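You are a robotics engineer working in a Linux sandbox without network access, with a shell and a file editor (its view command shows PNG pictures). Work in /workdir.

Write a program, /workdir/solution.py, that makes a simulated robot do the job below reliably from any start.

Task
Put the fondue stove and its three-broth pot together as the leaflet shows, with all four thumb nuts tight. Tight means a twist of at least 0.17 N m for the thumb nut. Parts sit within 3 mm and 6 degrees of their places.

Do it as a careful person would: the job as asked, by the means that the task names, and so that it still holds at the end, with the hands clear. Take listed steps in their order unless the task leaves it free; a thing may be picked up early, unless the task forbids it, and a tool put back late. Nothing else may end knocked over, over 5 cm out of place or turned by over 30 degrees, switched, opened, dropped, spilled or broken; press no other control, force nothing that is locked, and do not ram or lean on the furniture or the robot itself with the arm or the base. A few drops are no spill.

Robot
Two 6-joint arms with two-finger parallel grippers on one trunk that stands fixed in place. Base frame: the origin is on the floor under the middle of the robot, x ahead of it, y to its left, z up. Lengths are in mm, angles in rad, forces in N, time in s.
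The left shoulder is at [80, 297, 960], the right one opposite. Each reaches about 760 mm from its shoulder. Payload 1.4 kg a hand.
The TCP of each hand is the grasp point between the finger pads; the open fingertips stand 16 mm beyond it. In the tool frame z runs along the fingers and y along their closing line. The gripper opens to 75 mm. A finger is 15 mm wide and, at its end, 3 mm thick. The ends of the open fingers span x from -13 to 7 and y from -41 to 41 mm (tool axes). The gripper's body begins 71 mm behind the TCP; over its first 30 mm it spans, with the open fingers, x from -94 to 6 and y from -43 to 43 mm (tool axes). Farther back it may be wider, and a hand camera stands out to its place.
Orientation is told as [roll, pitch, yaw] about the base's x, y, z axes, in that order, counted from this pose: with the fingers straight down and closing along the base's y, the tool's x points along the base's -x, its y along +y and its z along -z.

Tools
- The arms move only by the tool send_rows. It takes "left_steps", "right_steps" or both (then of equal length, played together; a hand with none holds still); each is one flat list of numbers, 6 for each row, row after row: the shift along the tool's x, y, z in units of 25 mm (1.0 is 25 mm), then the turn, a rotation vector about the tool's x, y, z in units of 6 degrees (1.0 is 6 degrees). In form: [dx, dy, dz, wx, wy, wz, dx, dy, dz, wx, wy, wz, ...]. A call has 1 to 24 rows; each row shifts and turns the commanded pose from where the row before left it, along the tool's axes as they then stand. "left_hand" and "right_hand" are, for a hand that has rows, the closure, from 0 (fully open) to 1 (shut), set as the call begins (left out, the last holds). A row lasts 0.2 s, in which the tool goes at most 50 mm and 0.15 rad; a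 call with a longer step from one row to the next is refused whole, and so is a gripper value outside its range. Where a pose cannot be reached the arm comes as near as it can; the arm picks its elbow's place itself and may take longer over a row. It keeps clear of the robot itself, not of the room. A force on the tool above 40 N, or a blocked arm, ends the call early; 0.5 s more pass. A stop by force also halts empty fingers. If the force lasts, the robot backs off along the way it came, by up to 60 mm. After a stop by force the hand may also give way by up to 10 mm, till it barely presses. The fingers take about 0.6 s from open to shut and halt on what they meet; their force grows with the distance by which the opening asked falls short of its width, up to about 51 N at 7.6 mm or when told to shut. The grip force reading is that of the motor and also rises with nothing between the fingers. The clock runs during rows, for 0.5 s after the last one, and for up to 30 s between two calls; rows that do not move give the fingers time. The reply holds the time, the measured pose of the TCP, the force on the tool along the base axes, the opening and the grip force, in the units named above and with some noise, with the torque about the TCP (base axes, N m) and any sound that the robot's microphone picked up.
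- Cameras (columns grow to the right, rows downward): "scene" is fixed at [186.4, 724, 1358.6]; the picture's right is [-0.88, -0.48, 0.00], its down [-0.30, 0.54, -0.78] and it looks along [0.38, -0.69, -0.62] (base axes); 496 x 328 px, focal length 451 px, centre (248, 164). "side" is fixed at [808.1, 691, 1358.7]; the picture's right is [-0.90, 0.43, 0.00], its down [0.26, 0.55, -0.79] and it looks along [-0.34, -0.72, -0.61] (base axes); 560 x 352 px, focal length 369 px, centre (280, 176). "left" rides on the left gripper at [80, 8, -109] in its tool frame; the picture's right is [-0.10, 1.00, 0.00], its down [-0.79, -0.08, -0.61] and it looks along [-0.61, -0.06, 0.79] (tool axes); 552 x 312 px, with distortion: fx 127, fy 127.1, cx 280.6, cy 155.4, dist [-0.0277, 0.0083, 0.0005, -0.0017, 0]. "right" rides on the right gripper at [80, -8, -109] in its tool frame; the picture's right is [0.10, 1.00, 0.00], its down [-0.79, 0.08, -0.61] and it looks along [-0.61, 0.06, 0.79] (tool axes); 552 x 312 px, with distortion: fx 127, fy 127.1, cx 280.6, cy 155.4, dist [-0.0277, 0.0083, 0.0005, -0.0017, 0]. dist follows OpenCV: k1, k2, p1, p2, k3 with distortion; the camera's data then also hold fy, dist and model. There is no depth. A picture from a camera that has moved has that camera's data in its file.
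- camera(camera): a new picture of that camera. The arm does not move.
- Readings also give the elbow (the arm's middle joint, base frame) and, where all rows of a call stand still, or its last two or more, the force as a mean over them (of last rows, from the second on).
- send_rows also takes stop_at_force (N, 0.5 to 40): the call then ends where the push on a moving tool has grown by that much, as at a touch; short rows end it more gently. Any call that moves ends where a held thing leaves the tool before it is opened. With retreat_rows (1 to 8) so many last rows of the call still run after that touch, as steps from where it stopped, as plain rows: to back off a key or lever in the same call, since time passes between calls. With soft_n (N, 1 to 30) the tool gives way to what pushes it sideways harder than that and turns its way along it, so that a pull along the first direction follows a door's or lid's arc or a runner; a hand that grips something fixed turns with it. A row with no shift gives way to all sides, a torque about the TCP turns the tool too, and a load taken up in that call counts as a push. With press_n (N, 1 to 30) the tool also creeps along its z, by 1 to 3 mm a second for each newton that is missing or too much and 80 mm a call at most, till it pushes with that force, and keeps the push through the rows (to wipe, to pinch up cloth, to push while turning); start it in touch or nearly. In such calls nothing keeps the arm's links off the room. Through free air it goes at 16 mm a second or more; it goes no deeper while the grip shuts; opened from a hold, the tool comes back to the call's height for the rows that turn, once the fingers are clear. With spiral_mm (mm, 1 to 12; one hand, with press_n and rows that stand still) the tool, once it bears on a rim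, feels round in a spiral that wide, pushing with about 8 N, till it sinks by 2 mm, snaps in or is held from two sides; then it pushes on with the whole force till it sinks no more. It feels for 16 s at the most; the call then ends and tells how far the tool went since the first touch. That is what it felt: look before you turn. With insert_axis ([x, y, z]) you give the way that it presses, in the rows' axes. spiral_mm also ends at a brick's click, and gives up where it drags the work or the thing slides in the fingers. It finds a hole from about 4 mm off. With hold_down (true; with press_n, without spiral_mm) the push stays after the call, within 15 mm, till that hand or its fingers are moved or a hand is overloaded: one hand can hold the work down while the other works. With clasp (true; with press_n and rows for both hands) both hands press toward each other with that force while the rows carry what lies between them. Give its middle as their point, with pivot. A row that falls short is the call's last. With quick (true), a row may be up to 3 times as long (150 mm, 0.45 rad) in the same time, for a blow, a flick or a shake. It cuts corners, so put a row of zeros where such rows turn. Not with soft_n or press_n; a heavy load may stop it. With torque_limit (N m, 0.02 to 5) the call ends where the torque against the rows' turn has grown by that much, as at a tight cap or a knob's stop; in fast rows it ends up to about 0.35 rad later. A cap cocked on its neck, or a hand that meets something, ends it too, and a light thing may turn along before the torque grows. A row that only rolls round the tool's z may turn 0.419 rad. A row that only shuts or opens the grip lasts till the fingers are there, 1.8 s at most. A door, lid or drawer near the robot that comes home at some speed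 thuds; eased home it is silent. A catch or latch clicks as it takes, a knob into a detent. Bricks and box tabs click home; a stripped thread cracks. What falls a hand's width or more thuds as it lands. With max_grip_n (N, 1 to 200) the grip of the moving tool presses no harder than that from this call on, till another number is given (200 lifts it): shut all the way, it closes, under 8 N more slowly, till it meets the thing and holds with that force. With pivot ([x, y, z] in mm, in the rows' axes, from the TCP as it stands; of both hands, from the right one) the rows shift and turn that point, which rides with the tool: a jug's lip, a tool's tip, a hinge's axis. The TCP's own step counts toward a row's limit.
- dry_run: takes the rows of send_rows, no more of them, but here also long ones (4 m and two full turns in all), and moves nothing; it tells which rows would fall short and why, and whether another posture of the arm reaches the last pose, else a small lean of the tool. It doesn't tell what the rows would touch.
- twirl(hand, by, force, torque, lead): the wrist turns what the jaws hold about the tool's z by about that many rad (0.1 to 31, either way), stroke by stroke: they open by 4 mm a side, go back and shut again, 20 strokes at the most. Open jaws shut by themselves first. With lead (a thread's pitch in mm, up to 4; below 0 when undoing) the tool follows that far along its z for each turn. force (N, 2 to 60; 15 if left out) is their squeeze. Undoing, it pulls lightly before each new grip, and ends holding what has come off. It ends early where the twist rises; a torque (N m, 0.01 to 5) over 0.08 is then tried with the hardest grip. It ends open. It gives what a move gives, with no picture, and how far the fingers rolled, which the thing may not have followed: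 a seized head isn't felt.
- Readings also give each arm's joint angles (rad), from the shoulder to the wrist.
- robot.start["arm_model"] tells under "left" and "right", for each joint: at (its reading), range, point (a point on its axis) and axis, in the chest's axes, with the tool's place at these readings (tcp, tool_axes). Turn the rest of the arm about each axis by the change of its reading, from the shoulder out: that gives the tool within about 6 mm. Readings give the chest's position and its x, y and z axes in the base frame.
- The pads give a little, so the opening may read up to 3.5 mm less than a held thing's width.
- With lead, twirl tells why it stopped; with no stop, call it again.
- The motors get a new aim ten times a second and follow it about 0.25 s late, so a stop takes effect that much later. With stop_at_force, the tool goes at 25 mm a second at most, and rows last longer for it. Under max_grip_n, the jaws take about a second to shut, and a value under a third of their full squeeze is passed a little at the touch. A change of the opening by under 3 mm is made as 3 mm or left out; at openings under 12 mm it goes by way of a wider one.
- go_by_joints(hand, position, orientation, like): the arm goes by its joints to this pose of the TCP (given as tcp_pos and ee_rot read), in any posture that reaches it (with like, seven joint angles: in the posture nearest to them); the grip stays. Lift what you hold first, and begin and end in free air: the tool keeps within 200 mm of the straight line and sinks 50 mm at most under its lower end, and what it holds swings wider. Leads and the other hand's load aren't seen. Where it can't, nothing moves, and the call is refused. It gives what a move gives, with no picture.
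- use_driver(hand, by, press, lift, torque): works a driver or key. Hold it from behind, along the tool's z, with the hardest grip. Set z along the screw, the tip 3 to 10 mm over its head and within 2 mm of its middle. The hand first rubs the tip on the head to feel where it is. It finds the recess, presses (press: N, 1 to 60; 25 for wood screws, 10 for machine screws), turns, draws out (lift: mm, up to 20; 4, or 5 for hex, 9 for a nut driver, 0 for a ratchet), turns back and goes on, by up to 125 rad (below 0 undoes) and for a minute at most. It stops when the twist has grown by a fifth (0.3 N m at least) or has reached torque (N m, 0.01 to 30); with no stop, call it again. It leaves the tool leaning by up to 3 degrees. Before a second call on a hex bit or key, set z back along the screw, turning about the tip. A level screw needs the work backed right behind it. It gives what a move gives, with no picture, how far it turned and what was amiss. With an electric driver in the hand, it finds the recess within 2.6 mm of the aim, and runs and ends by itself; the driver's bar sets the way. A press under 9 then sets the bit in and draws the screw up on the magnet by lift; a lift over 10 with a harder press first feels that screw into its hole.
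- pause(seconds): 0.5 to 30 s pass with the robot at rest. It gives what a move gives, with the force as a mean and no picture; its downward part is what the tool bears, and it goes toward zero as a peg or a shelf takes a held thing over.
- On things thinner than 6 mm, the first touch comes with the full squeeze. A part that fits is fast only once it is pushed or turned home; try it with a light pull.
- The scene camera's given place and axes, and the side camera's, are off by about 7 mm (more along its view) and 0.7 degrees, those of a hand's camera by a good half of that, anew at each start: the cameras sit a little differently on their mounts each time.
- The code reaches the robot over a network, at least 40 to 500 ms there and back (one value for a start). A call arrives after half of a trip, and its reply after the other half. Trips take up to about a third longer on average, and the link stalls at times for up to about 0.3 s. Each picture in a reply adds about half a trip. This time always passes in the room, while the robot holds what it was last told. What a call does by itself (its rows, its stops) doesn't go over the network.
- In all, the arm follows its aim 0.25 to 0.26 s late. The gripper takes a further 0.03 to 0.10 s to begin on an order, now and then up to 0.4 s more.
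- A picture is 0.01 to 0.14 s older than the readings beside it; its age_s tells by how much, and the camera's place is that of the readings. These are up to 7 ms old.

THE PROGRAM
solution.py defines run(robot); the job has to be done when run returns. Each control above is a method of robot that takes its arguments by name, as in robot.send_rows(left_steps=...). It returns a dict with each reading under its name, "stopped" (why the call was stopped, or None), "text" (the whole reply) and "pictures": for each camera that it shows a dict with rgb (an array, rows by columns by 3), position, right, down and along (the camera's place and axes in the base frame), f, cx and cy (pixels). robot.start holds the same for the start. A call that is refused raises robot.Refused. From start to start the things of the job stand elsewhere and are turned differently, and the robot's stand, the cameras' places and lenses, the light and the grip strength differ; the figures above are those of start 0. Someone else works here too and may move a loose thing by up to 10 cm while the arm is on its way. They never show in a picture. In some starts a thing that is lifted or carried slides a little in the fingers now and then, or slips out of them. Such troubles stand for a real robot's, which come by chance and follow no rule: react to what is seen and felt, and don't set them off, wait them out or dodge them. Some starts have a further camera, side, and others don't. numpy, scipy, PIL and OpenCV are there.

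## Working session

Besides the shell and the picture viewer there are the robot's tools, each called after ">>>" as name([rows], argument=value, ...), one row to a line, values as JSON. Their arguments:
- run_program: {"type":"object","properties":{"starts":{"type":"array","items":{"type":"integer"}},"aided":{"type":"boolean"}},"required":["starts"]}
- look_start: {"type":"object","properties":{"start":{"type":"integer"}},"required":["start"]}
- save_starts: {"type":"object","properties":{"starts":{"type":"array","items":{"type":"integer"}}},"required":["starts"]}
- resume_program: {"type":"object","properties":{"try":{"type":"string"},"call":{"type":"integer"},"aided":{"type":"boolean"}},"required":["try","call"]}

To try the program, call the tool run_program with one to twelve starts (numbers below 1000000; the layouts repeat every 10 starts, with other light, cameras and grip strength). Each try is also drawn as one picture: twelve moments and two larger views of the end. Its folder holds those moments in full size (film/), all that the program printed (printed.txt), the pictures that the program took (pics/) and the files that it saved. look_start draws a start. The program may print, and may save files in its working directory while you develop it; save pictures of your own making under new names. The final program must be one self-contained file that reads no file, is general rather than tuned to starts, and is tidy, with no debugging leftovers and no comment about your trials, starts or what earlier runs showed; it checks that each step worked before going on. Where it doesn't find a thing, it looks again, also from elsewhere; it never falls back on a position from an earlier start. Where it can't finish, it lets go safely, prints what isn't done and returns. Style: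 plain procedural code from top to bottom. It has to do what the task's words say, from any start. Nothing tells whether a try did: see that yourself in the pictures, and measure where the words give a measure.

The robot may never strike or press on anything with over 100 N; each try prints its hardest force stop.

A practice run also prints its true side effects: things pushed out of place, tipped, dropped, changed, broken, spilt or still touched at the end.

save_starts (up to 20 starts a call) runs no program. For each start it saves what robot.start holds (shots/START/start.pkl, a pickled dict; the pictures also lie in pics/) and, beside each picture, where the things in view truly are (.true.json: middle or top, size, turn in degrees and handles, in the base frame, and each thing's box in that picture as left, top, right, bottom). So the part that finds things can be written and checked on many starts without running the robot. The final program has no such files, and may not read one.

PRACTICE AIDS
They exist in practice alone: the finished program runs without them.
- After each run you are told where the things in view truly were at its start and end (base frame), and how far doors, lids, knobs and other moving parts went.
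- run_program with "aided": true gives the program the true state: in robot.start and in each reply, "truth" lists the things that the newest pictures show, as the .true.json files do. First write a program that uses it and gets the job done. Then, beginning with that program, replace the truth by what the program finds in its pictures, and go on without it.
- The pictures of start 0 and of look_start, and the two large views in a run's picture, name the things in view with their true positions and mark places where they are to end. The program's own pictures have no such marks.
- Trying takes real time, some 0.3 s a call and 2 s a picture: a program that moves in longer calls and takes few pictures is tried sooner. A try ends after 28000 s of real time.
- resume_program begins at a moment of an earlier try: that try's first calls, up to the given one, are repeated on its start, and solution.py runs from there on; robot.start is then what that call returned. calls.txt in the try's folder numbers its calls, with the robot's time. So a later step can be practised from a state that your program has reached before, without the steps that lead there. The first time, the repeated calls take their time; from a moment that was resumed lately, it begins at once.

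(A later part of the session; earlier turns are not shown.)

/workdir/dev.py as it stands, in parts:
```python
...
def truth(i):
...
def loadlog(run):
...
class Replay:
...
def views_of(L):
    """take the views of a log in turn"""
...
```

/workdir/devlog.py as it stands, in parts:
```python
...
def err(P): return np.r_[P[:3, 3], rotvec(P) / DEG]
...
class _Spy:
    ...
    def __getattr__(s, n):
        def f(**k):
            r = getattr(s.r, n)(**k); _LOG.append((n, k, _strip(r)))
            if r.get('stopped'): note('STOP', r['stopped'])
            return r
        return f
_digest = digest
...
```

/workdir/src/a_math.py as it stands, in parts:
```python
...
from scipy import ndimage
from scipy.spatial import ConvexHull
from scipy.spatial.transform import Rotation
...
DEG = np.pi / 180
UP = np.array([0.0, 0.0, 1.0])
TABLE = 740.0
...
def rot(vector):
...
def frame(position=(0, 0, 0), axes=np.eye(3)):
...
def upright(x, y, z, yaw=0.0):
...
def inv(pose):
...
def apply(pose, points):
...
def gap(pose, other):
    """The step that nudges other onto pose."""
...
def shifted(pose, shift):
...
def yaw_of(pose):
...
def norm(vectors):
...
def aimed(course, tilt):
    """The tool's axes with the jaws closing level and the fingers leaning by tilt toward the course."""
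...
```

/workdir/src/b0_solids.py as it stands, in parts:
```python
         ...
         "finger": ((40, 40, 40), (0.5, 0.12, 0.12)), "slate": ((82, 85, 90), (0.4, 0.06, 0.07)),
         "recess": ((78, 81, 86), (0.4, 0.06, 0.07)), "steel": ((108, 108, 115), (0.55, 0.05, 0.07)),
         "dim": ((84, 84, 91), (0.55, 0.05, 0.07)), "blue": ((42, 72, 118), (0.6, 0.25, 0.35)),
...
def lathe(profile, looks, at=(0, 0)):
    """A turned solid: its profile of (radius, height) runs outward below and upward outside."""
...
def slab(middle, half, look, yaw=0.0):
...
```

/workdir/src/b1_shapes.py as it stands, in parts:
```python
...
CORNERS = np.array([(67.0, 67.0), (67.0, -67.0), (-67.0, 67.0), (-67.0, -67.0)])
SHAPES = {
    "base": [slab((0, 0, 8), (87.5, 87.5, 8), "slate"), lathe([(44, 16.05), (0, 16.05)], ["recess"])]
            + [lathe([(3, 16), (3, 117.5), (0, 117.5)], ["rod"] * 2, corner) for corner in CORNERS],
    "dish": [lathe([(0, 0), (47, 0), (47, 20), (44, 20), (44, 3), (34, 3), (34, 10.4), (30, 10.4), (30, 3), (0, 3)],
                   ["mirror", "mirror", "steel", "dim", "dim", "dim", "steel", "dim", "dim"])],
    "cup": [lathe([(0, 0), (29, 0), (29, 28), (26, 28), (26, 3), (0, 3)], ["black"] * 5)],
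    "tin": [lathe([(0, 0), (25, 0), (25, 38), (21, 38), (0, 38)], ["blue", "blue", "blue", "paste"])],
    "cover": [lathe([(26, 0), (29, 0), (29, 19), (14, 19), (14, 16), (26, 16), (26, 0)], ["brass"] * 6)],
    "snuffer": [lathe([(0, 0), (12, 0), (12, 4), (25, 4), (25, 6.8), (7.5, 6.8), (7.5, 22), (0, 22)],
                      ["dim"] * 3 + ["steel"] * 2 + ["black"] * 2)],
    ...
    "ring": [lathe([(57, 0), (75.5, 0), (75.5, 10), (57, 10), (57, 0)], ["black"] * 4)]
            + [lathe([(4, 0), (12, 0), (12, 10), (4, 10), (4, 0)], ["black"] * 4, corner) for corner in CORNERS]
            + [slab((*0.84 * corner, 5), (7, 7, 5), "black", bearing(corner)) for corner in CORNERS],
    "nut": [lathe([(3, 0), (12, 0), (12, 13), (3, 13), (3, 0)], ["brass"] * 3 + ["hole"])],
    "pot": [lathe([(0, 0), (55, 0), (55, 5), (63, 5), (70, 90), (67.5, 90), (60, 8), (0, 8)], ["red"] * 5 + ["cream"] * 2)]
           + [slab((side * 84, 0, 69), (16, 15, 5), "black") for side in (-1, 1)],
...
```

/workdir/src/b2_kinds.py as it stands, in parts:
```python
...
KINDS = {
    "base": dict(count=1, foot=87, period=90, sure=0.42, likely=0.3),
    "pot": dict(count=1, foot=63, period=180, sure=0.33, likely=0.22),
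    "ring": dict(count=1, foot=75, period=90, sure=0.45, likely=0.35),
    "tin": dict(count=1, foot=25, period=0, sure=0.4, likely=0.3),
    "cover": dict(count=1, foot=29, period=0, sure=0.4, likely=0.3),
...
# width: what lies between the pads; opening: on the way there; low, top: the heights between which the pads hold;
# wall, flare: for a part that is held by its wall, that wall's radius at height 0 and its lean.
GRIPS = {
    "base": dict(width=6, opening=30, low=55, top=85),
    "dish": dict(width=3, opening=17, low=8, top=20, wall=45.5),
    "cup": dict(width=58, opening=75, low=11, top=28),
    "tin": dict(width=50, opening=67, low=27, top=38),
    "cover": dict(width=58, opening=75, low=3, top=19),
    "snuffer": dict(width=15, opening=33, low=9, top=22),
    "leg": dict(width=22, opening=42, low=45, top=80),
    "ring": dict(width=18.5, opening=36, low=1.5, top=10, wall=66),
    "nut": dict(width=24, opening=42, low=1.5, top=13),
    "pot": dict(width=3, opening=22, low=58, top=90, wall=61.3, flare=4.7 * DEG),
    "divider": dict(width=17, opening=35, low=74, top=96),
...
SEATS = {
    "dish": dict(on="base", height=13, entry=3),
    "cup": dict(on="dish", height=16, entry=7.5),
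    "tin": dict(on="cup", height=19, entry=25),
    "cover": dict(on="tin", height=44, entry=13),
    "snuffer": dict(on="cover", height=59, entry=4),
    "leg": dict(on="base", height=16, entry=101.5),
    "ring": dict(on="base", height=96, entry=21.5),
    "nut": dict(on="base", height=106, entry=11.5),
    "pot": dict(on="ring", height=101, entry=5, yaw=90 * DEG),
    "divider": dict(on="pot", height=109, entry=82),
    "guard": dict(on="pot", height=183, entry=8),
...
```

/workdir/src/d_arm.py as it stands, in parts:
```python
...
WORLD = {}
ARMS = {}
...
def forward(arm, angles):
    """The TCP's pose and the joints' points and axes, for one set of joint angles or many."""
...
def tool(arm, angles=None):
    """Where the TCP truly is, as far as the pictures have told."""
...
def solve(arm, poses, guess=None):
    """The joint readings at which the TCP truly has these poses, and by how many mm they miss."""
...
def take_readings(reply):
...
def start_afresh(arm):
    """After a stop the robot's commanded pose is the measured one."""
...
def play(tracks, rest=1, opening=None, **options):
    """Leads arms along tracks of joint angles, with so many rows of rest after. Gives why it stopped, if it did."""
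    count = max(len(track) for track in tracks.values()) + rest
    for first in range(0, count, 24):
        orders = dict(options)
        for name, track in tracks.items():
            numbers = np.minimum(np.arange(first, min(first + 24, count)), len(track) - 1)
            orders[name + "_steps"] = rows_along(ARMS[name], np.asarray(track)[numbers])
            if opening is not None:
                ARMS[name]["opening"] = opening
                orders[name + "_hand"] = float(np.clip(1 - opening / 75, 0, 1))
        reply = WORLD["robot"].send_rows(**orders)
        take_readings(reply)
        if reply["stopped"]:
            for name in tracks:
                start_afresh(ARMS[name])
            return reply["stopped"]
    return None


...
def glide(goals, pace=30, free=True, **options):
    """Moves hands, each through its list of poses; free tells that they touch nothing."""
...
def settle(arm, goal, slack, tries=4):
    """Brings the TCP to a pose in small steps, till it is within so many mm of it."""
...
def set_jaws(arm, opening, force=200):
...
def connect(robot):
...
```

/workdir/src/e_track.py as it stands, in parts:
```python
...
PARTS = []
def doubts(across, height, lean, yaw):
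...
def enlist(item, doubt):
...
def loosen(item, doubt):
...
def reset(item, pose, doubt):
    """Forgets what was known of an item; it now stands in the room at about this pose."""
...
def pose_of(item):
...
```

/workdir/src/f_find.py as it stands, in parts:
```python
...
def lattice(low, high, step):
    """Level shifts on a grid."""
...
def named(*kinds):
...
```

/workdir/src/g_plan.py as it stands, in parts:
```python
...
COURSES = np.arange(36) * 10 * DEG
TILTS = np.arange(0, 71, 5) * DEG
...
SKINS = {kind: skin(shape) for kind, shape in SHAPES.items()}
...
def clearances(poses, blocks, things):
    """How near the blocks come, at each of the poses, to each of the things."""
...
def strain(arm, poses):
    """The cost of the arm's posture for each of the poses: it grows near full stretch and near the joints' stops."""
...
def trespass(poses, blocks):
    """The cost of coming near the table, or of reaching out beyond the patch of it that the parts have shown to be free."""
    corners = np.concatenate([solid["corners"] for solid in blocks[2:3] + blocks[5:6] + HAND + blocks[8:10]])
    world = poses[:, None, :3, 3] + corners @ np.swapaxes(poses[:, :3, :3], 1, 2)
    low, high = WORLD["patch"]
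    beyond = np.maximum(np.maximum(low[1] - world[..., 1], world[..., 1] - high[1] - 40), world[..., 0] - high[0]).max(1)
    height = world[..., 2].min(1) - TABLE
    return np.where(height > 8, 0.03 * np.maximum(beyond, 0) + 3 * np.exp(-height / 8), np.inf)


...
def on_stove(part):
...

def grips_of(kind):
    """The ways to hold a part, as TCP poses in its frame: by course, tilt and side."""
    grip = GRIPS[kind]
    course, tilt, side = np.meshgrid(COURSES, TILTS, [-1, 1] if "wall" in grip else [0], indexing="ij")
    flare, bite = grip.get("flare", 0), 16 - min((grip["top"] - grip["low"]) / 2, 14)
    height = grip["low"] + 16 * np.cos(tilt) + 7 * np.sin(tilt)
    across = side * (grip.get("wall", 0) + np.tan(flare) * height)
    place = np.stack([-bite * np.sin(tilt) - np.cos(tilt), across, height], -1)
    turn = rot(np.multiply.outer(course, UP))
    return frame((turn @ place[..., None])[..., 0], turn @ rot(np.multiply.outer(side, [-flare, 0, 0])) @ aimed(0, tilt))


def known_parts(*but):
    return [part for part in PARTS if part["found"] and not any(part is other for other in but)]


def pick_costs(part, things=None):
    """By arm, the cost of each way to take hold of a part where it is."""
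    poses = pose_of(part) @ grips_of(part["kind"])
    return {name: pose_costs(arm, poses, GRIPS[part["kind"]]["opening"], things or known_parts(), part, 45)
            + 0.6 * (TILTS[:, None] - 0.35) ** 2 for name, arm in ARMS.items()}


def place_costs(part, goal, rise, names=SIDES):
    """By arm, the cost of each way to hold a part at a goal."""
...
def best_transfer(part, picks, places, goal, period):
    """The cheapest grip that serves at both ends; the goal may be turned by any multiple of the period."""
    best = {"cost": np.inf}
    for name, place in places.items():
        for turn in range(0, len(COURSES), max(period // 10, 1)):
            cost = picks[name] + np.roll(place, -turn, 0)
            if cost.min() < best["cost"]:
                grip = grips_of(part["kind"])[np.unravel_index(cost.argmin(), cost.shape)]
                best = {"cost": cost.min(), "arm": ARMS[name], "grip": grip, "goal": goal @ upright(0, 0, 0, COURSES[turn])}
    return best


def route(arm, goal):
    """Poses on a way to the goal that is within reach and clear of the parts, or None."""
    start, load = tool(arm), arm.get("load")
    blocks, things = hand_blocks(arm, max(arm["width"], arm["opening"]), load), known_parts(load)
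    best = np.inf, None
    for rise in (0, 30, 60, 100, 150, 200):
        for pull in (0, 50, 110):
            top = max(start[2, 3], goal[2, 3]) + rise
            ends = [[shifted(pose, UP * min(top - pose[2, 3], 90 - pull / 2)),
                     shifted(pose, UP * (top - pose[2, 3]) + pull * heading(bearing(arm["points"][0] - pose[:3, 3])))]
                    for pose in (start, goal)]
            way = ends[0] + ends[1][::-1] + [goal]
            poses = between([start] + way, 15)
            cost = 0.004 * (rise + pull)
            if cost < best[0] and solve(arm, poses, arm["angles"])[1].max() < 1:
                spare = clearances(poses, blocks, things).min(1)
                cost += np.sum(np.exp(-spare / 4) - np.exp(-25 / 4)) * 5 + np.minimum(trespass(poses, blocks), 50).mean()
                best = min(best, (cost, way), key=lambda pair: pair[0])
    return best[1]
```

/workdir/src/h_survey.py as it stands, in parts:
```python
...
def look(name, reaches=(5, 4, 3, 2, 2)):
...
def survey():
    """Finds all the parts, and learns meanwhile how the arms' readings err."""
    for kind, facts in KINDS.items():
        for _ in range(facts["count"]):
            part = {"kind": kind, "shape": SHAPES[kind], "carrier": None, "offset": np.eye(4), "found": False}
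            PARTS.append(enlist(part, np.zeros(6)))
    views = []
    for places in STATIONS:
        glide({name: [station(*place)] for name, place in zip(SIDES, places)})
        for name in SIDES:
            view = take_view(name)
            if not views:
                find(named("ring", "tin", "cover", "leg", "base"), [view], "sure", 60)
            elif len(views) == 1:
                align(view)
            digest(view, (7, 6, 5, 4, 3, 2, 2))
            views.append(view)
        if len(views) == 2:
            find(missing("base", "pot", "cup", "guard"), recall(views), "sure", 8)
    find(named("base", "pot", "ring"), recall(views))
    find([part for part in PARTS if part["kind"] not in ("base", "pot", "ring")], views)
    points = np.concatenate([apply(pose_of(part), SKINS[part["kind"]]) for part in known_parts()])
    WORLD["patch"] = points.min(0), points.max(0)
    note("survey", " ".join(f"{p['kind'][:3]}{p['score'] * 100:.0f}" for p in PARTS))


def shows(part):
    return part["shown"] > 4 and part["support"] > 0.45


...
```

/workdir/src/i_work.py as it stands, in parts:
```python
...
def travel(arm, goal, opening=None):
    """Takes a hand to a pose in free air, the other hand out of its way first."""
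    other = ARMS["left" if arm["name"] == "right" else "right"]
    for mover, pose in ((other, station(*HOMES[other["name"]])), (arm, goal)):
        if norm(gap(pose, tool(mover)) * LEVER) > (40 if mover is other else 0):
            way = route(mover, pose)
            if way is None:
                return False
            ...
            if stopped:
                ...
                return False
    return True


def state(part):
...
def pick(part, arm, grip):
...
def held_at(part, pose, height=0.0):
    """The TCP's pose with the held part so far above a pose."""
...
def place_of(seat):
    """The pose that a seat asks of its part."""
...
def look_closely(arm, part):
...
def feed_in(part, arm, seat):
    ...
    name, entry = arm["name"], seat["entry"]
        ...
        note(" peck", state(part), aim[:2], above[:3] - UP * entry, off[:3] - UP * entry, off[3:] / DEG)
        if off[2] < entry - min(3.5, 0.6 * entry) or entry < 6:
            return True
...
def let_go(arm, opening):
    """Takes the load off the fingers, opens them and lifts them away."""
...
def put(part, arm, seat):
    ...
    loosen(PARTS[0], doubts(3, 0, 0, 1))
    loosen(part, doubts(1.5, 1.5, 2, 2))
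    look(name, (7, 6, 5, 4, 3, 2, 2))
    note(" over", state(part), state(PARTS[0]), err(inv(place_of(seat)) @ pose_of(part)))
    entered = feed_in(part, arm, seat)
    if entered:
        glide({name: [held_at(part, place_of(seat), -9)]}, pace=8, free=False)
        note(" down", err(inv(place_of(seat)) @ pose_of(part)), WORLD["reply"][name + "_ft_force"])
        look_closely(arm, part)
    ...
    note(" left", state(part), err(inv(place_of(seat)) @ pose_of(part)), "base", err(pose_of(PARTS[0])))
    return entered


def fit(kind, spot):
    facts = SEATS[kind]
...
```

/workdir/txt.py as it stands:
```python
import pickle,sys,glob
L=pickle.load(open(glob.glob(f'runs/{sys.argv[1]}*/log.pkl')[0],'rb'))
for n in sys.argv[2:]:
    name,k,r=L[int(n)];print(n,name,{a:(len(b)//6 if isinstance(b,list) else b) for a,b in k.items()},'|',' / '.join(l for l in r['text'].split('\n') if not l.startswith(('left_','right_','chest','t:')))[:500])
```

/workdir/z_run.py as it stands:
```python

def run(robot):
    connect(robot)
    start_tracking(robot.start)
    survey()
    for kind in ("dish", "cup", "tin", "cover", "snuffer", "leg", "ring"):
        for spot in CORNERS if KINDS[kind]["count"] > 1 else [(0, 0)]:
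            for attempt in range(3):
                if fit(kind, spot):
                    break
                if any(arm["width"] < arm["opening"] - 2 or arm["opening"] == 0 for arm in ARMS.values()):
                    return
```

View /workdir/v/m.png

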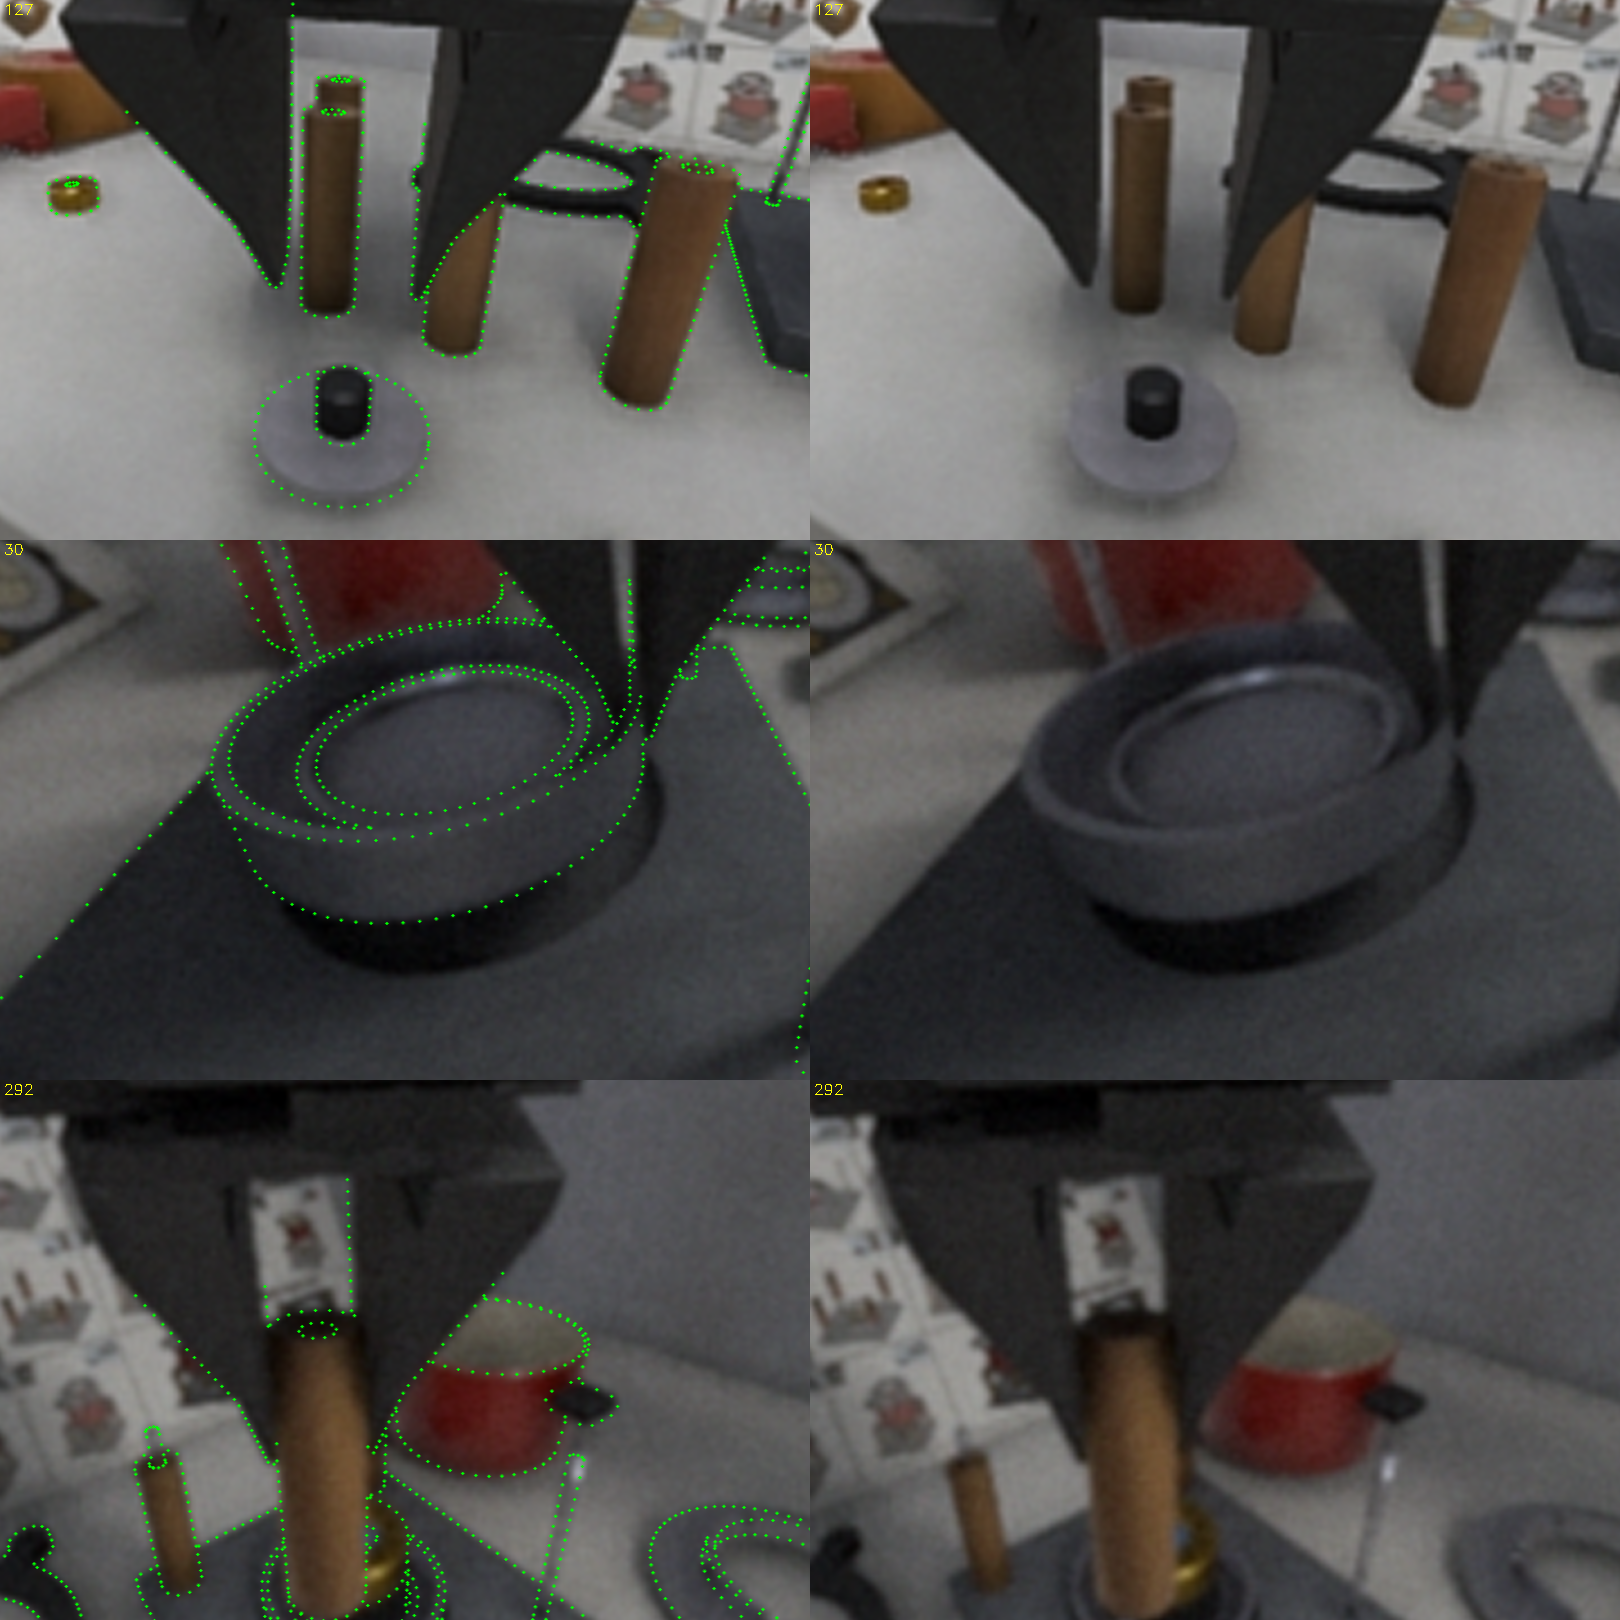

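```bash
cd /workdir && export OMP_NUM_THREADS=1 && cat > t14.py <<'E'
exec(open('dev.py').read())
for run,ns in (('009_start6',(309,310,311,313,314)),('009_start9',(96,98,99,100,103))):
    L=loadlog(run);R=Replay(L);connect(R);a=ARMS['right']
    if run[-1]=='6': print(a['range']/DEG, a['points'].round(), L[0][2]['chest position'])
    for n in ns:
        r=L[n][2]
        if 'right_tcp_pos' not in r: continue
        take_readings(r);T,p,ax=forward(a,a['angles'])
        print(n,list(L[n][1])[0],a['angles']/DEG,T[:3,3].round(),'cam',apply(T,(86.7,-8,-117.7)).round(),'wrist',p[3].round(),p[4].round())
print(L[98][2]['text'][:900])
E
python t14.py; python mont.py v/m.png 2 1.6 0 runs/007_start14/pics/002_scene.png:300,0,496,240 runs/007_start13/pics/002_scene.png:260,0,496,290
```

```text
[[-148.  -88.    2.  -88.    2. -118.]
 [ 173.  118.  175.   88.  178.  118.]] [[  60. -300.  919.]
 [  76. -288.  960.]
 [ 162. -227. 1202.]
 [ 368.  -81. 1201.]
 [ 401.  -58. 1127.]
 [ 368.  -80. 1092.]] [0.1, -0.1, 960.0]
309 left_steps [ -0.09  -6.29 103.78  66.78  86.02 -14.41] [ 326. -300. 1007.] cam [ 216. -337. 1096.] wrist [ 302. -300. 1250.] [ 360. -301. 1189.]
310 right_steps [58.37 57.2  18.46 60.75 89.23 -0.38] [ 372.  210. 1018.] cam [ 305.   83. 1043.] wrist [ 304.   95. 1222.] [ 345.  163. 1196.]
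311 right_steps [58.41 47.8  47.1  45.11 89.32 -0.46] [365. 199. 964.] cam [300.  73. 998.] wrist [ 304.   96. 1176.] [ 344.  162. 1145.]
313 right_steps [58.39 55.62 21.06 60.52 89.18 -0.87] [ 370.  206. 1018.] cam [ 304.   78. 1045.] wrist [ 302.   94. 1224.] [ 344.  161. 1196.]
314 right_steps [58.4  56.3  18.9  62.99 89.28 -0.8 ] [ 367.  202. 1019.] cam [ 302.   75. 1049.] wrist [ 302.   93. 1227.] [ 343.  160. 1198.]
96 right_steps [ 58.07  28.11 111.43  22.98 109.87  43.68] [291.  17. 806.] cam [164. -14. 874.] wrist [ 245.   -4. 1045.] [276.  47. 987.]
98 right_steps [ 58.04  28.26 111.69  22.22 109.86  43.7 ] [291.  18. 805.] cam [165. -13. 871.] wrist [ 245.   -4. 1043.] [277.  47. 985.]
99 right_steps [ 58.05  28.63 111.34  23.4  109.9   43.73] [289.  15. 803.] cam [164. -15. 872.] wrist [ 245.   -3. 1043.] [277.  47. 983.]
100 right_steps [ 58.12  28.56 111.57  25.54 109.99  43.7 ] [284.   6. 801.] cam [160. -21. 873.] wrist [ 245.   -4. 1042.] [275.  44. 980.]
103 right_steps [ 58.32  28.38 112.47  29.06 110.22  43.63] [273. -11. 798.] cam [151. -34. 876.] wrist [ 242.   -5. 1040.] [269.  39. 974.]
t: 196.3
left_tcp_pos: [321.7, 318.0, 1011.1]
left_ee_rot: [-0.014, -0.253, -0.242]
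left_ft_force: [0.2, -1.2, 0.7]
left_moment: [0.02, -0.01, 0.04]
left_gripper_width: 17.2
left_grasp_force: 0.1
left_joint angles: [-0.077, -0.089, 0.0, 1.773, 1.222, 1.478, -0.311]
left_elbow: [56.1, 300.0, 1223.1]
right_tcp_pos: [291.4, 17.6, 804.5]
right_ee_rot: [-0.025, -0.461, 0.201]
right_ft_force: [-0.4, 0.5, 0.8]
right_moment: [-0.07, 0.02, 0.01]
right_gripper_width: 74.6
right_grasp_force: 0.1
right_joint angles: [1.012, 0.494, 0.0, 1.951, 0.386, 1.918, 0.761]
right_elbow: [137.0, -177.2, 1193.2]
right hand out of reach, approached as far as the arm can: row 1 (row 1: the arm would meet the robot's body; short by 5.0 mm and 0.017 rad)
right joints allow a turn about the tool's z of: [0.0, -2.094]
chest position: [0.2, -0.1, 959.9]
chest axes: [[1.0, 0.0, 0.0], [0.0, 1.0, 0.0], [0.0, 0.0, 1.0]]
```

```bash
cd /workdir && export OMP_NUM_THREADS=1 OPENBLAS_NUM_THREADS=1
python - <<'E'
s=open('/workdir/src/b1_shapes.py').read()
s=s.replace('slab((0, 0, 8), (87.5, 87.5, 8), "slate"), lathe([(44, 16.05), (0, 16.05)], ["recess"])','slab((0, 0, 9), (87.5, 87.5, 9), "slate"), lathe([(48.5, 18.05), (0, 18.05)], ["mirror"])')
s=s.replace('[(3, 16), (3, 117.5), (0, 117.5)]','[(3, 18), (3, 119), (0, 119)]')
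s=s.replace('(44, 3), (34, 3), (34, 10.4), (30, 10.4), (30, 3), (0, 3)','(44, 4), (34, 4), (34, 10.4), (30, 10.4), (30, 4), (0, 4)').replace('(26, 3), (0, 3)','(26, 4), (0, 4)')
s=s.replace('(12, 4), (25, 4), (25, 6.8), (7.5, 6.8)','(12, 6), (25, 6), (25, 8), (7.5, 8)')
s=s.replace('[(3, 0), (12, 0), (12, 13), (3, 13), (3, 0)]','[(3, 0), (12.5, 0), (12.5, 13), (3, 13), (3, 0)]').replace('[(4, 0), (12, 0), (12, 10), (4, 10), (4, 0)]','[(4, 0), (12.5, 0), (12.5, 10), (4, 10), (4, 0)]')
s=s.replace('(55, 5), (63, 5), (70, 90), (67.5, 90), (60, 8), (0, 8)','(55, 7), (70, 7), (70, 90), (67, 90), (67, 11), (0, 11)')
open('/workdir/src/b1_shapes.py','w').write(s)
s=open('/workdir/src/b0_solids.py').read()
s=s.replace('''"recess": ((78, 81, 86), (0.4, 0.06, 0.07)), ''','')
open('/workdir/src/b0_solids.py','w').write(s)
s=open('/workdir/src/b2_kinds.py').read()
s=s.replace('wall=61.3, flare=4.7 * DEG','wall=68.5').replace("; wall, flare: for a part that is held by its wall, that wall's radius at height 0 and its lean.","").replace("# wall, flare: for a part that is held by its wall, that wall's radius at height 0 and its lean.","# wall: for a part that is held by its wall, that wall's radius.")
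s=s.replace('height=13, entry=3','height=12, entry=6').replace('height=16, entry=7.5','height=16, entry=6.5').replace('height=19, entry=25','height=20, entry=24').replace('height=44, entry=13','height=44, entry=14').replace('height=59, entry=4','height=57, entry=6')
s=s.replace('height=16, entry=101.5','height=18, entry=101').replace('height=96, entry=21.5','height=98, entry=21').replace('height=106, entry=11.5','height=108, entry=11').replace('height=101, entry=5','height=101, entry=7').replace('height=109, entry=82','height=112, entry=79').replace('"snuffer": dict(width=15, opening=33, low=9','"snuffer": dict(width=15, opening=33, low=10').replace('width=24, opening=42','width=25, opening=42')
open('/workdir/src/b2_kinds.py','w').write(s)

s=open('/workdir/src/g_plan.py').read()
a=s.index('def grips_of(');b=s.index('def known_parts(')
s=s[:a]+'''def grips_of(kind):
    """The ways to hold a part, as TCP poses in its frame: by course, tilt and side."""
    grip = GRIPS[kind]
    course, tilt, side = np.meshgrid(COURSES, TILTS, [-1, 1] if "wall" in grip else [0], indexing="ij")
    bite = 16 - min((grip["top"] - grip["low"]) / 2, 14)
    place = np.stack([-bite * np.sin(tilt) - np.cos(tilt), side * grip.get("wall", 0),
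                      grip["low"] + 16 * np.cos(tilt) + 7 * np.sin(tilt)], -1)
    return frame(axes=rot(np.multiply.outer(course, UP))) @ frame(place, aimed(0, tilt))


'''+s[b:]
s=s.replace('''    return np.where(height > 8, 0.03''','''    off_stand = np.maximum(world[..., 0] - 190, world[..., 2] - 970).min(1) > 0
    return np.where((height > 8) & off_stand, 0.03''').replace('"""The cost of coming near the table, or of reaching out beyond the patch of it that the parts have shown to be free."""','"""The cost of coming near the table or the robot\'s stand, or of reaching out beyond the patch where the parts lay."""')
s=s.replace('''            if cost < best[0] and solve(arm, poses, arm["angles"])[1].max() < 1:
                spare = clearances(poses, blocks, things).min(1)
                cost += np.sum(np.exp(-spare / 4) - np.exp(-25 / 4)) * 5 + np.minimum(trespass(poses, blocks), 50).mean()
''','''            strains = np.minimum(strain(arm, poses), 50) if cost < best[0] else [np.inf]
            if cost < best[0] and solve(arm, poses, arm["angles"])[1].max() < 1:
                spare = clearances(poses, blocks, things).min(1)
                cost += 5 * np.sum(np.exp(-spare / 4) - np.exp(-25 / 4)) + np.minimum(trespass(poses, blocks), 50).mean()
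                cost += 0.1 * strains.sum()
''').replace('''            strains = np.minimum(strain(arm, poses), 50) if cost < best[0] else [np.inf]
''','').replace('cost += 0.1 * strains.sum()','cost += 0.1 * np.minimum(strain(arm, poses), 50).sum()')
s+='''

def free_spots(part, cost_of):
    """A few places on the table with room for the part, well apart and the cheapest first."""
    reach = norm(SKINS[part["kind"]][:, :2]).max()
    spots = lattice(*WORLD["patch"], 15)[:, :2]
    spots = spots[(spots @ WORLD["hull"][:, :2].T + WORLD["hull"][:, 2]).max(1) < -KINDS[part["kind"]]["foot"]]
    others = np.concatenate([apply(pose_of(other), SKINS[other["kind"]])[:, :2] for other in known_parts(part)])
    room = cKDTree(others).query(spots)[0] - reach
    costs = np.where(room > 15, cost_of(spots) + 3 * np.exp(-room / 30), np.inf)
    chosen = []
    while len(chosen) < 8 and np.isfinite(costs.min()):
        chosen.append(spots[costs.argmin()])
        costs[norm(spots - chosen[-1]) < 55] = np.inf
    return [upright(*spot, TABLE) for spot in chosen]


def stretch_cost(spots, costs):
    """A rough cost for getting at spots with the arm that has the best of the given costs."""
    arm = ARMS[min(costs, key=lambda name: costs[name].min())]
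    return ((norm(spots - arm["points"][0, :2]) - 400) / 150) ** 2


def best_relay(part, picks, places, goal):
    """The cheapest way to set a part down at a spot from which another grip takes it on to its goal."""
    best = {"cost": np.inf}
    for spot in free_spots(part, lambda spots: stretch_cost(spots, picks) + stretch_cost(spots, places)):
        there = place_costs(part, spot, 45)
        for yaw in COURSES[:KINDS[part["kind"]]["period"] // 10 or 1]:
            turned = {name: np.roll(cost, -round(yaw / COURSES[1]), 0) for name, cost in there.items()}
            period = KINDS[part["kind"]]["period"]
            plan = best_transfer(part, picks, turned, spot @ upright(0, 0, 0, yaw), period)
            plan["cost"] += best_transfer(part, turned, places, goal, period)["cost"]
            best = min(best, plan, key=lambda plan: plan["cost"])
    return best


def best_strokes(nut):
    """The arm, and the row of grips round a nut on its rod, that turn it farthest for the least cost."""
    best = np.inf, None, None
    for name, cost in place_costs(nut, pose_of(nut), 30).items():
        for count in range(3, 14):
            mean = np.mean([np.roll(cost, k, 0) for k in range(count)], 0) + 25 / count + 2 * TILTS[:, None] ** 2
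            if mean.min() < best[0]:
                course, tilt, _ = np.unravel_index(mean.argmin(), mean.shape)
                best = mean.min(), ARMS[name], grips_of("nut")[course - np.arange(count), tilt, 0]
    return best[1:]
'''
s=s.replace('''                grip = grips_of(part["kind"])[np.unravel_index(cost.argmin(), cost.shape)]''','''                grip = HOLDS[part["kind"]][np.unravel_index(cost.argmin(), cost.shape)]''').replace('@ grips_of(part["kind"])','@ HOLDS[part["kind"]]').replace('grips_of("nut")[','HOLDS["nut"][')
s=s.replace('def known_parts(','HOLDS = {kind: grips_of(kind) for kind in GRIPS}\n\n\ndef known_parts(')
open('/workdir/src/g_plan.py','w').write(s)
s=open('/workdir/src/a_math.py').read()
s=s.replace('import ConvexHull','import ConvexHull, cKDTree')
open('/workdir/src/a_math.py','w').write(s)
s=open('/workdir/src/h_survey.py').read()
s=s.replace('''    WORLD["patch"] = points.min(0), points.max(0)
''','''    WORLD.update(patch=(points.min(0), points.max(0)), hull=ConvexHull(points[:, :2]).equations)
''').replace('part["support"] > 0.45','part["support"] > 0.3')
open('/workdir/src/h_survey.py','w').write(s)

s=open('/workdir/src/d_arm.py').read()
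s=s.replace('''        if reply["stopped"]:
            for name in tracks:
                start_afresh(ARMS[name])
            return reply["stopped"]
''','''        if reply["stopped"] or "out of reach" in reply["text"]:
            for name in tracks:
                start_afresh(ARMS[name])
            return reply["stopped"] or "out of reach"
''')
open('/workdir/src/d_arm.py','w').write(s)

s=open('/workdir/src/i_work.py').read()
a=s.index('def fit(kind')
s=s[:a]+'''def set_down(part, arm, spot):
    if not travel(arm, held_at(part, spot, 30)):
        return False
    loosen(part, doubts(1.5, 1.5, 2, 2))
    look(arm["name"], (7, 6, 5, 4, 3, 2, 2))
    glide({arm["name"]: [held_at(part, spot, 6)]}, pace=10)
    glide({arm["name"]: [held_at(part, spot, -4)]}, pace=4, free=False)
    let_go(arm, GRIPS[part["kind"]]["opening"])
    reset(part, upright(*pose_of(part)[:2, 3], TABLE, yaw_of(pose_of(part))), doubts(3, 0.02, 0.01, 3))
    look(arm["name"], (7, 6, 5, 4, 3, 2, 2))
    note(" parked", state(part), err(inv(spot) @ pose_of(part)))
    return shows(part)


def tighten(nut):
    arm, grips = best_strokes(nut)
    name = arm["name"]
    note("tighten", name, len(grips), f"tilt {np.arccos(-grips[0, 2, 2]) / DEG:.0f}")
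    grips = shifted(grips, UP * 1.5)
    travel(arm, shifted(pose_of(nut) @ grips[0], UP * 30), 38)
    look(name)
    for stroke in range(WORLD.get("strokes", 20)):
        glide({name: [pose_of(nut) @ grips[0]]}, pace=10)
        settle(arm, pose_of(nut) @ grips[0], 1.5, 2)
        set_jaws(arm, 0, 30)
        before, moments = tool(arm), [WORLD["reply"][name + "_moment"][2]]
        half = len(grips) // 2
        for arc in (grips[1:half + 1], grips[half + 1:]):
            stopped = glide({name: list(shifted(pose_of(nut) @ arc, -2 * UP))}, pace=20, free=False, torque_limit=0.3)
            moments.append(WORLD["reply"][name + "_moment"][2])
            if stopped:
                break
        force, moved, width = WORLD["reply"][name + "_ft_force"], gap(tool(arm), before), arm["width"]
        set_jaws(arm, 38)
        loosen(PARTS[0], doubts(2, 0, 0, 1))
        loosen(nut, doubts(0.2, 0.7, 0.3, 0))
        look(name)
        note(" stroke", stroke, width, f"{moved[5] / DEG:.0f}", moments, force, state(nut), err(nut["offset"])[:5], err(pose_of(PARTS[0]))[[0, 1, 5]])
        if stopped and nut["offset"][2, 3] < 111:
            break
        glide({name: list(pose_of(nut) @ grips[-2::-1])}, pace=30)
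    glide({name: [shifted(tool(arm), UP * 40)]}, pace=12)


def fit(kind, spot):
    facts = SEATS[kind]
    seat = {"on": named(facts["on"])[0], "entry": facts["entry"], "offset": upright(*spot, facts["height"], facts.get("yaw", 0))}
    parts = [part for part in named(kind) if part["found"] and not on_stove(part)]
    places = place_costs(parts[0], place_of(seat), seat["entry"] + 18)
    picks = [pick_costs(part) for part in parts]
    plans = [best_transfer(part, costs, places, place_of(seat), KINDS[kind]["period"]) for part, costs in zip(parts, picks)]
    plan, part = min(zip(plans, parts), key=lambda pair: pair[0]["cost"])
    if plan["cost"] > 7:
        costs, other = min(zip(picks, parts), key=lambda pair: min(cost.min() for cost in pair[0].values()))
        relay = best_relay(other, costs, places, place_of(seat))
        if relay["cost"] + 1 < plan["cost"]:
            note("relay", kind, relay["arm"]["name"], relay["goal"][:2, 3], f"cost {relay['cost']:.1f}")
            pick(other, relay["arm"], relay["grip"]) and set_down(other, relay["arm"], relay["goal"])
            return False
    note("fit", kind, spot, plan["arm"]["name"], f"cost {plan['cost']:.1f} tilt {np.arccos(-plan['grip'][2, 2]) / DEG:.0f}")
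    seat["offset"] = upright(*spot, facts["height"], yaw_of(inv(pose_of(PARTS[0])) @ plan["goal"]))
    done = pick(part, plan["arm"], plan["grip"]) and put(part, plan["arm"], seat)
    if done and kind == "nut":
        tighten(part)
    return done
'''
s=s.replace('''        if off[2] < entry - min(3.5, 0.6 * entry) or entry < 6:''','''        if part["kind"] == "nut" and norm(off[:2]) < 1.3 or off[2] < entry - min(3.5, 0.6 * entry):''')
s=s.replace('''        glide({name: [held_at(part, place_of(seat), -9)]}, pace=8, free=False)
''','''        if part["kind"] != "nut":
            glide({name: [held_at(part, place_of(seat), -6)]}, pace=8, free=False)
''')
s=s.replace('''    loosen(part, doubts(1.5, 1.5, 2, 2))
    look_closely(arm, part)
''','''    loosen(part, doubts(1.5, 1.5, 2, 2))
    look_closely(arm, part)
    part["support"], part["shown"] = 1, 99
''').replace('''    part["support"], part["shown"] = 1, 99
''','')
s=s.replace('''    return entered
''','''    return True
''')
open('/workdir/src/i_work.py','w').write(s)
s=open('/workdir/z_run.py').read()
s=s.replace('''("dish", "cup", "tin", "cover", "snuffer", "leg", "ring")''','SEATS').replace('''for spot in CORNERS if KINDS[kind]["count"] > 1 else [(0, 0)]:''','''for spot in CORNERS[:2 if kind == "nut" else 4] if KINDS[kind]["count"] > 1 else [(0, 0)]:''')
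open('/workdir/z_run.py','w').write(s)
s=open('/workdir/devlog.py').read()
s=s.replace("            if r.get('stopped'): note('STOP', r['stopped'])\n","            if r.get('stopped'): note('STOP', r['stopped'])\n            if 'out of reach' in r.get('text', ''): note('REACH', r['text'].split('out of reach')[1][35:140])\n")
open('/workdir/devlog.py','w').write(s)
E
cat > t13.py <<'E'
exec(open('dev.py').read())
def note(*a): print(*a)
for i in map(int,sys.argv[1:]):
    L=loadlog(f'007_start1{i}');g=views_of(L);next(g);t0=time.time()
    for k,P in truth(i): PARTS.append(enlist(dict(kind=k,shape=SHAPES[k],carrier=None,offset=P,found=True),np.zeros(6)))
    pts=np.concatenate([apply(pose_of(p),SKINS[p['kind']]) for p in PARTS]);WORLD.update(patch=(pts.min(0),pts.max(0)),hull=ConvexHull(pts[:,:2]).equations)
    base=PARTS[0];o=f'{i} '
    for kind,seat in SEATS.items():
        for c in (sorted(CORNERS.tolist(),reverse=True) if KINDS[kind]['count']>1 else [(0,0)]):
            goal=pose_of(base)@upright(*c,seat['height'],seat.get('yaw',0))
            C=[p for p in named(kind) if not on_stove(p)]
            if not C: continue
            places=place_costs(C[0],goal,seat['entry']+15);R=[]
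            for p in C:
                picks=pick_costs(p);b=best_transfer(p,picks,places,goal,KINDS[kind]['period']);R.append((b['cost'],min(x.min() for x in picks.values()),p,b,picks))
            c,pc,p,b,picks=min(R,key=lambda r:r[:2])
            if np.isfinite(c): o+=f"{kind[:3]} {b['arm']['name'][0]}{np.arccos(-b['grip'][2,2])/DEG:.0f}:{c:.1f} "
            else: o+=f"{kind[:3]} X({pc:.1f},{min(x.min() for x in places.values()):.1f},{best_relay(p,picks,places,goal)['cost']:.1f}) "
            p.update(carrier=base,offset=inv(pose_of(base))@b.get('goal',goal))
            if kind=='nut':
                a,G=best_strokes(p);o+=f"[{a['name'][0]}{np.arccos(-G[0,2,2])/DEG:.0f},{len(G)*10-10}] " if a else '[none] '
    print(o,f'{time.time()-t0:.0f}s',flush=True)
E
bash mk.sh; python t13.py 1 2 6 > v/a.txt 2>&1 & python t13.py 3 5 9 > v/b.txt 2>&1; wait; tail -n 5 v/a.txt v/b.txt
```

```text
==> v/a.txt <==
1 dis l45:4.4 cup l40:3.5 tin r40:2.6 cov l40:2.3 snu l45:4.2 leg l60:1.6 leg r55:1.5 leg l35:1.0 leg l50:1.0 rin l40:1.3 nut l50:3.6 [l50,60] nut X(0.6,1.8,3.9) [r50,60] nut l30:1.4 [l30,120] pot r45:1.6 div r60:1.6 gua r50:1.9  20s
2 dis l45:5.7 cup l45:4.6 tin l45:3.6 cov r45:4.6 snu l50:4.3 leg l60:2.6 leg r60:2.6 leg l45:1.1 leg l55:1.2 rin l45:2.1 nut X(0.6,2.0,inf) [l70,50] nut X(0.6,1.9,inf) [r70,50] nut l35:1.5 [l40,110] pot r55:3.5 div r65:1.5 gua r55:3.0  20s
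6 dis l25:3.7 cup r25:2.9 tin r25:2.2 cov l35:2.1 snu r40:3.8 leg l45:1.2 leg r45:1.2 leg l30:1.0 leg l40:1.0 rin l30:1.0 nut r40:1.8 [r45,90] nut l50:2.7 [r35,120] nut l25:1.4 [l20,120] pot r30:1.2 div r45:1.2 gua r35:1.6  20s

==> v/b.txt <==
3 dis X(4.2,1.9,inf) cup r40:3.5 tin r40:2.7 cov r40:2.4 snu r45:3.8 leg r65:4.5 leg r65:4.0 leg l50:1.2 leg l65:2.4 rin X(1.3,0.3,inf) nut X(0.6,2.5,inf) [l70,30] nut r50:4.2 [r60,40] nut l45:1.8 [l50,90] pot r50:2.2 div r65:1.3 gua r50:1.9  15s
5 dis X(2.4,1.7,5.2) cup r30:3.0 tin r35:2.4 cov r35:2.1 snu r30:3.5 leg r55:1.5 leg r50:1.2 leg l50:1.1 leg r60:1.6 rin r50:3.1 nut r45:2.4 [r50,60] nut r45:2.0 [r50,90] nut l40:1.7 [r30,120] pot r45:1.6 div r50:1.0 gua r40:1.7  17s
9 dis l35:3.9 cup r20:2.9 tin r20:2.2 cov r20:1.9 snu r20:3.4 leg r45:1.3 leg r55:1.3 leg l50:1.4 leg l55:1.2 rin l35:1.1 nut r35:1.6 [r40,100] nut r35:1.6 [r30,120] nut l25:1.4 [l25,120] pot r30:1.0 div r40:0.9 gua r35:1.6  17s
```

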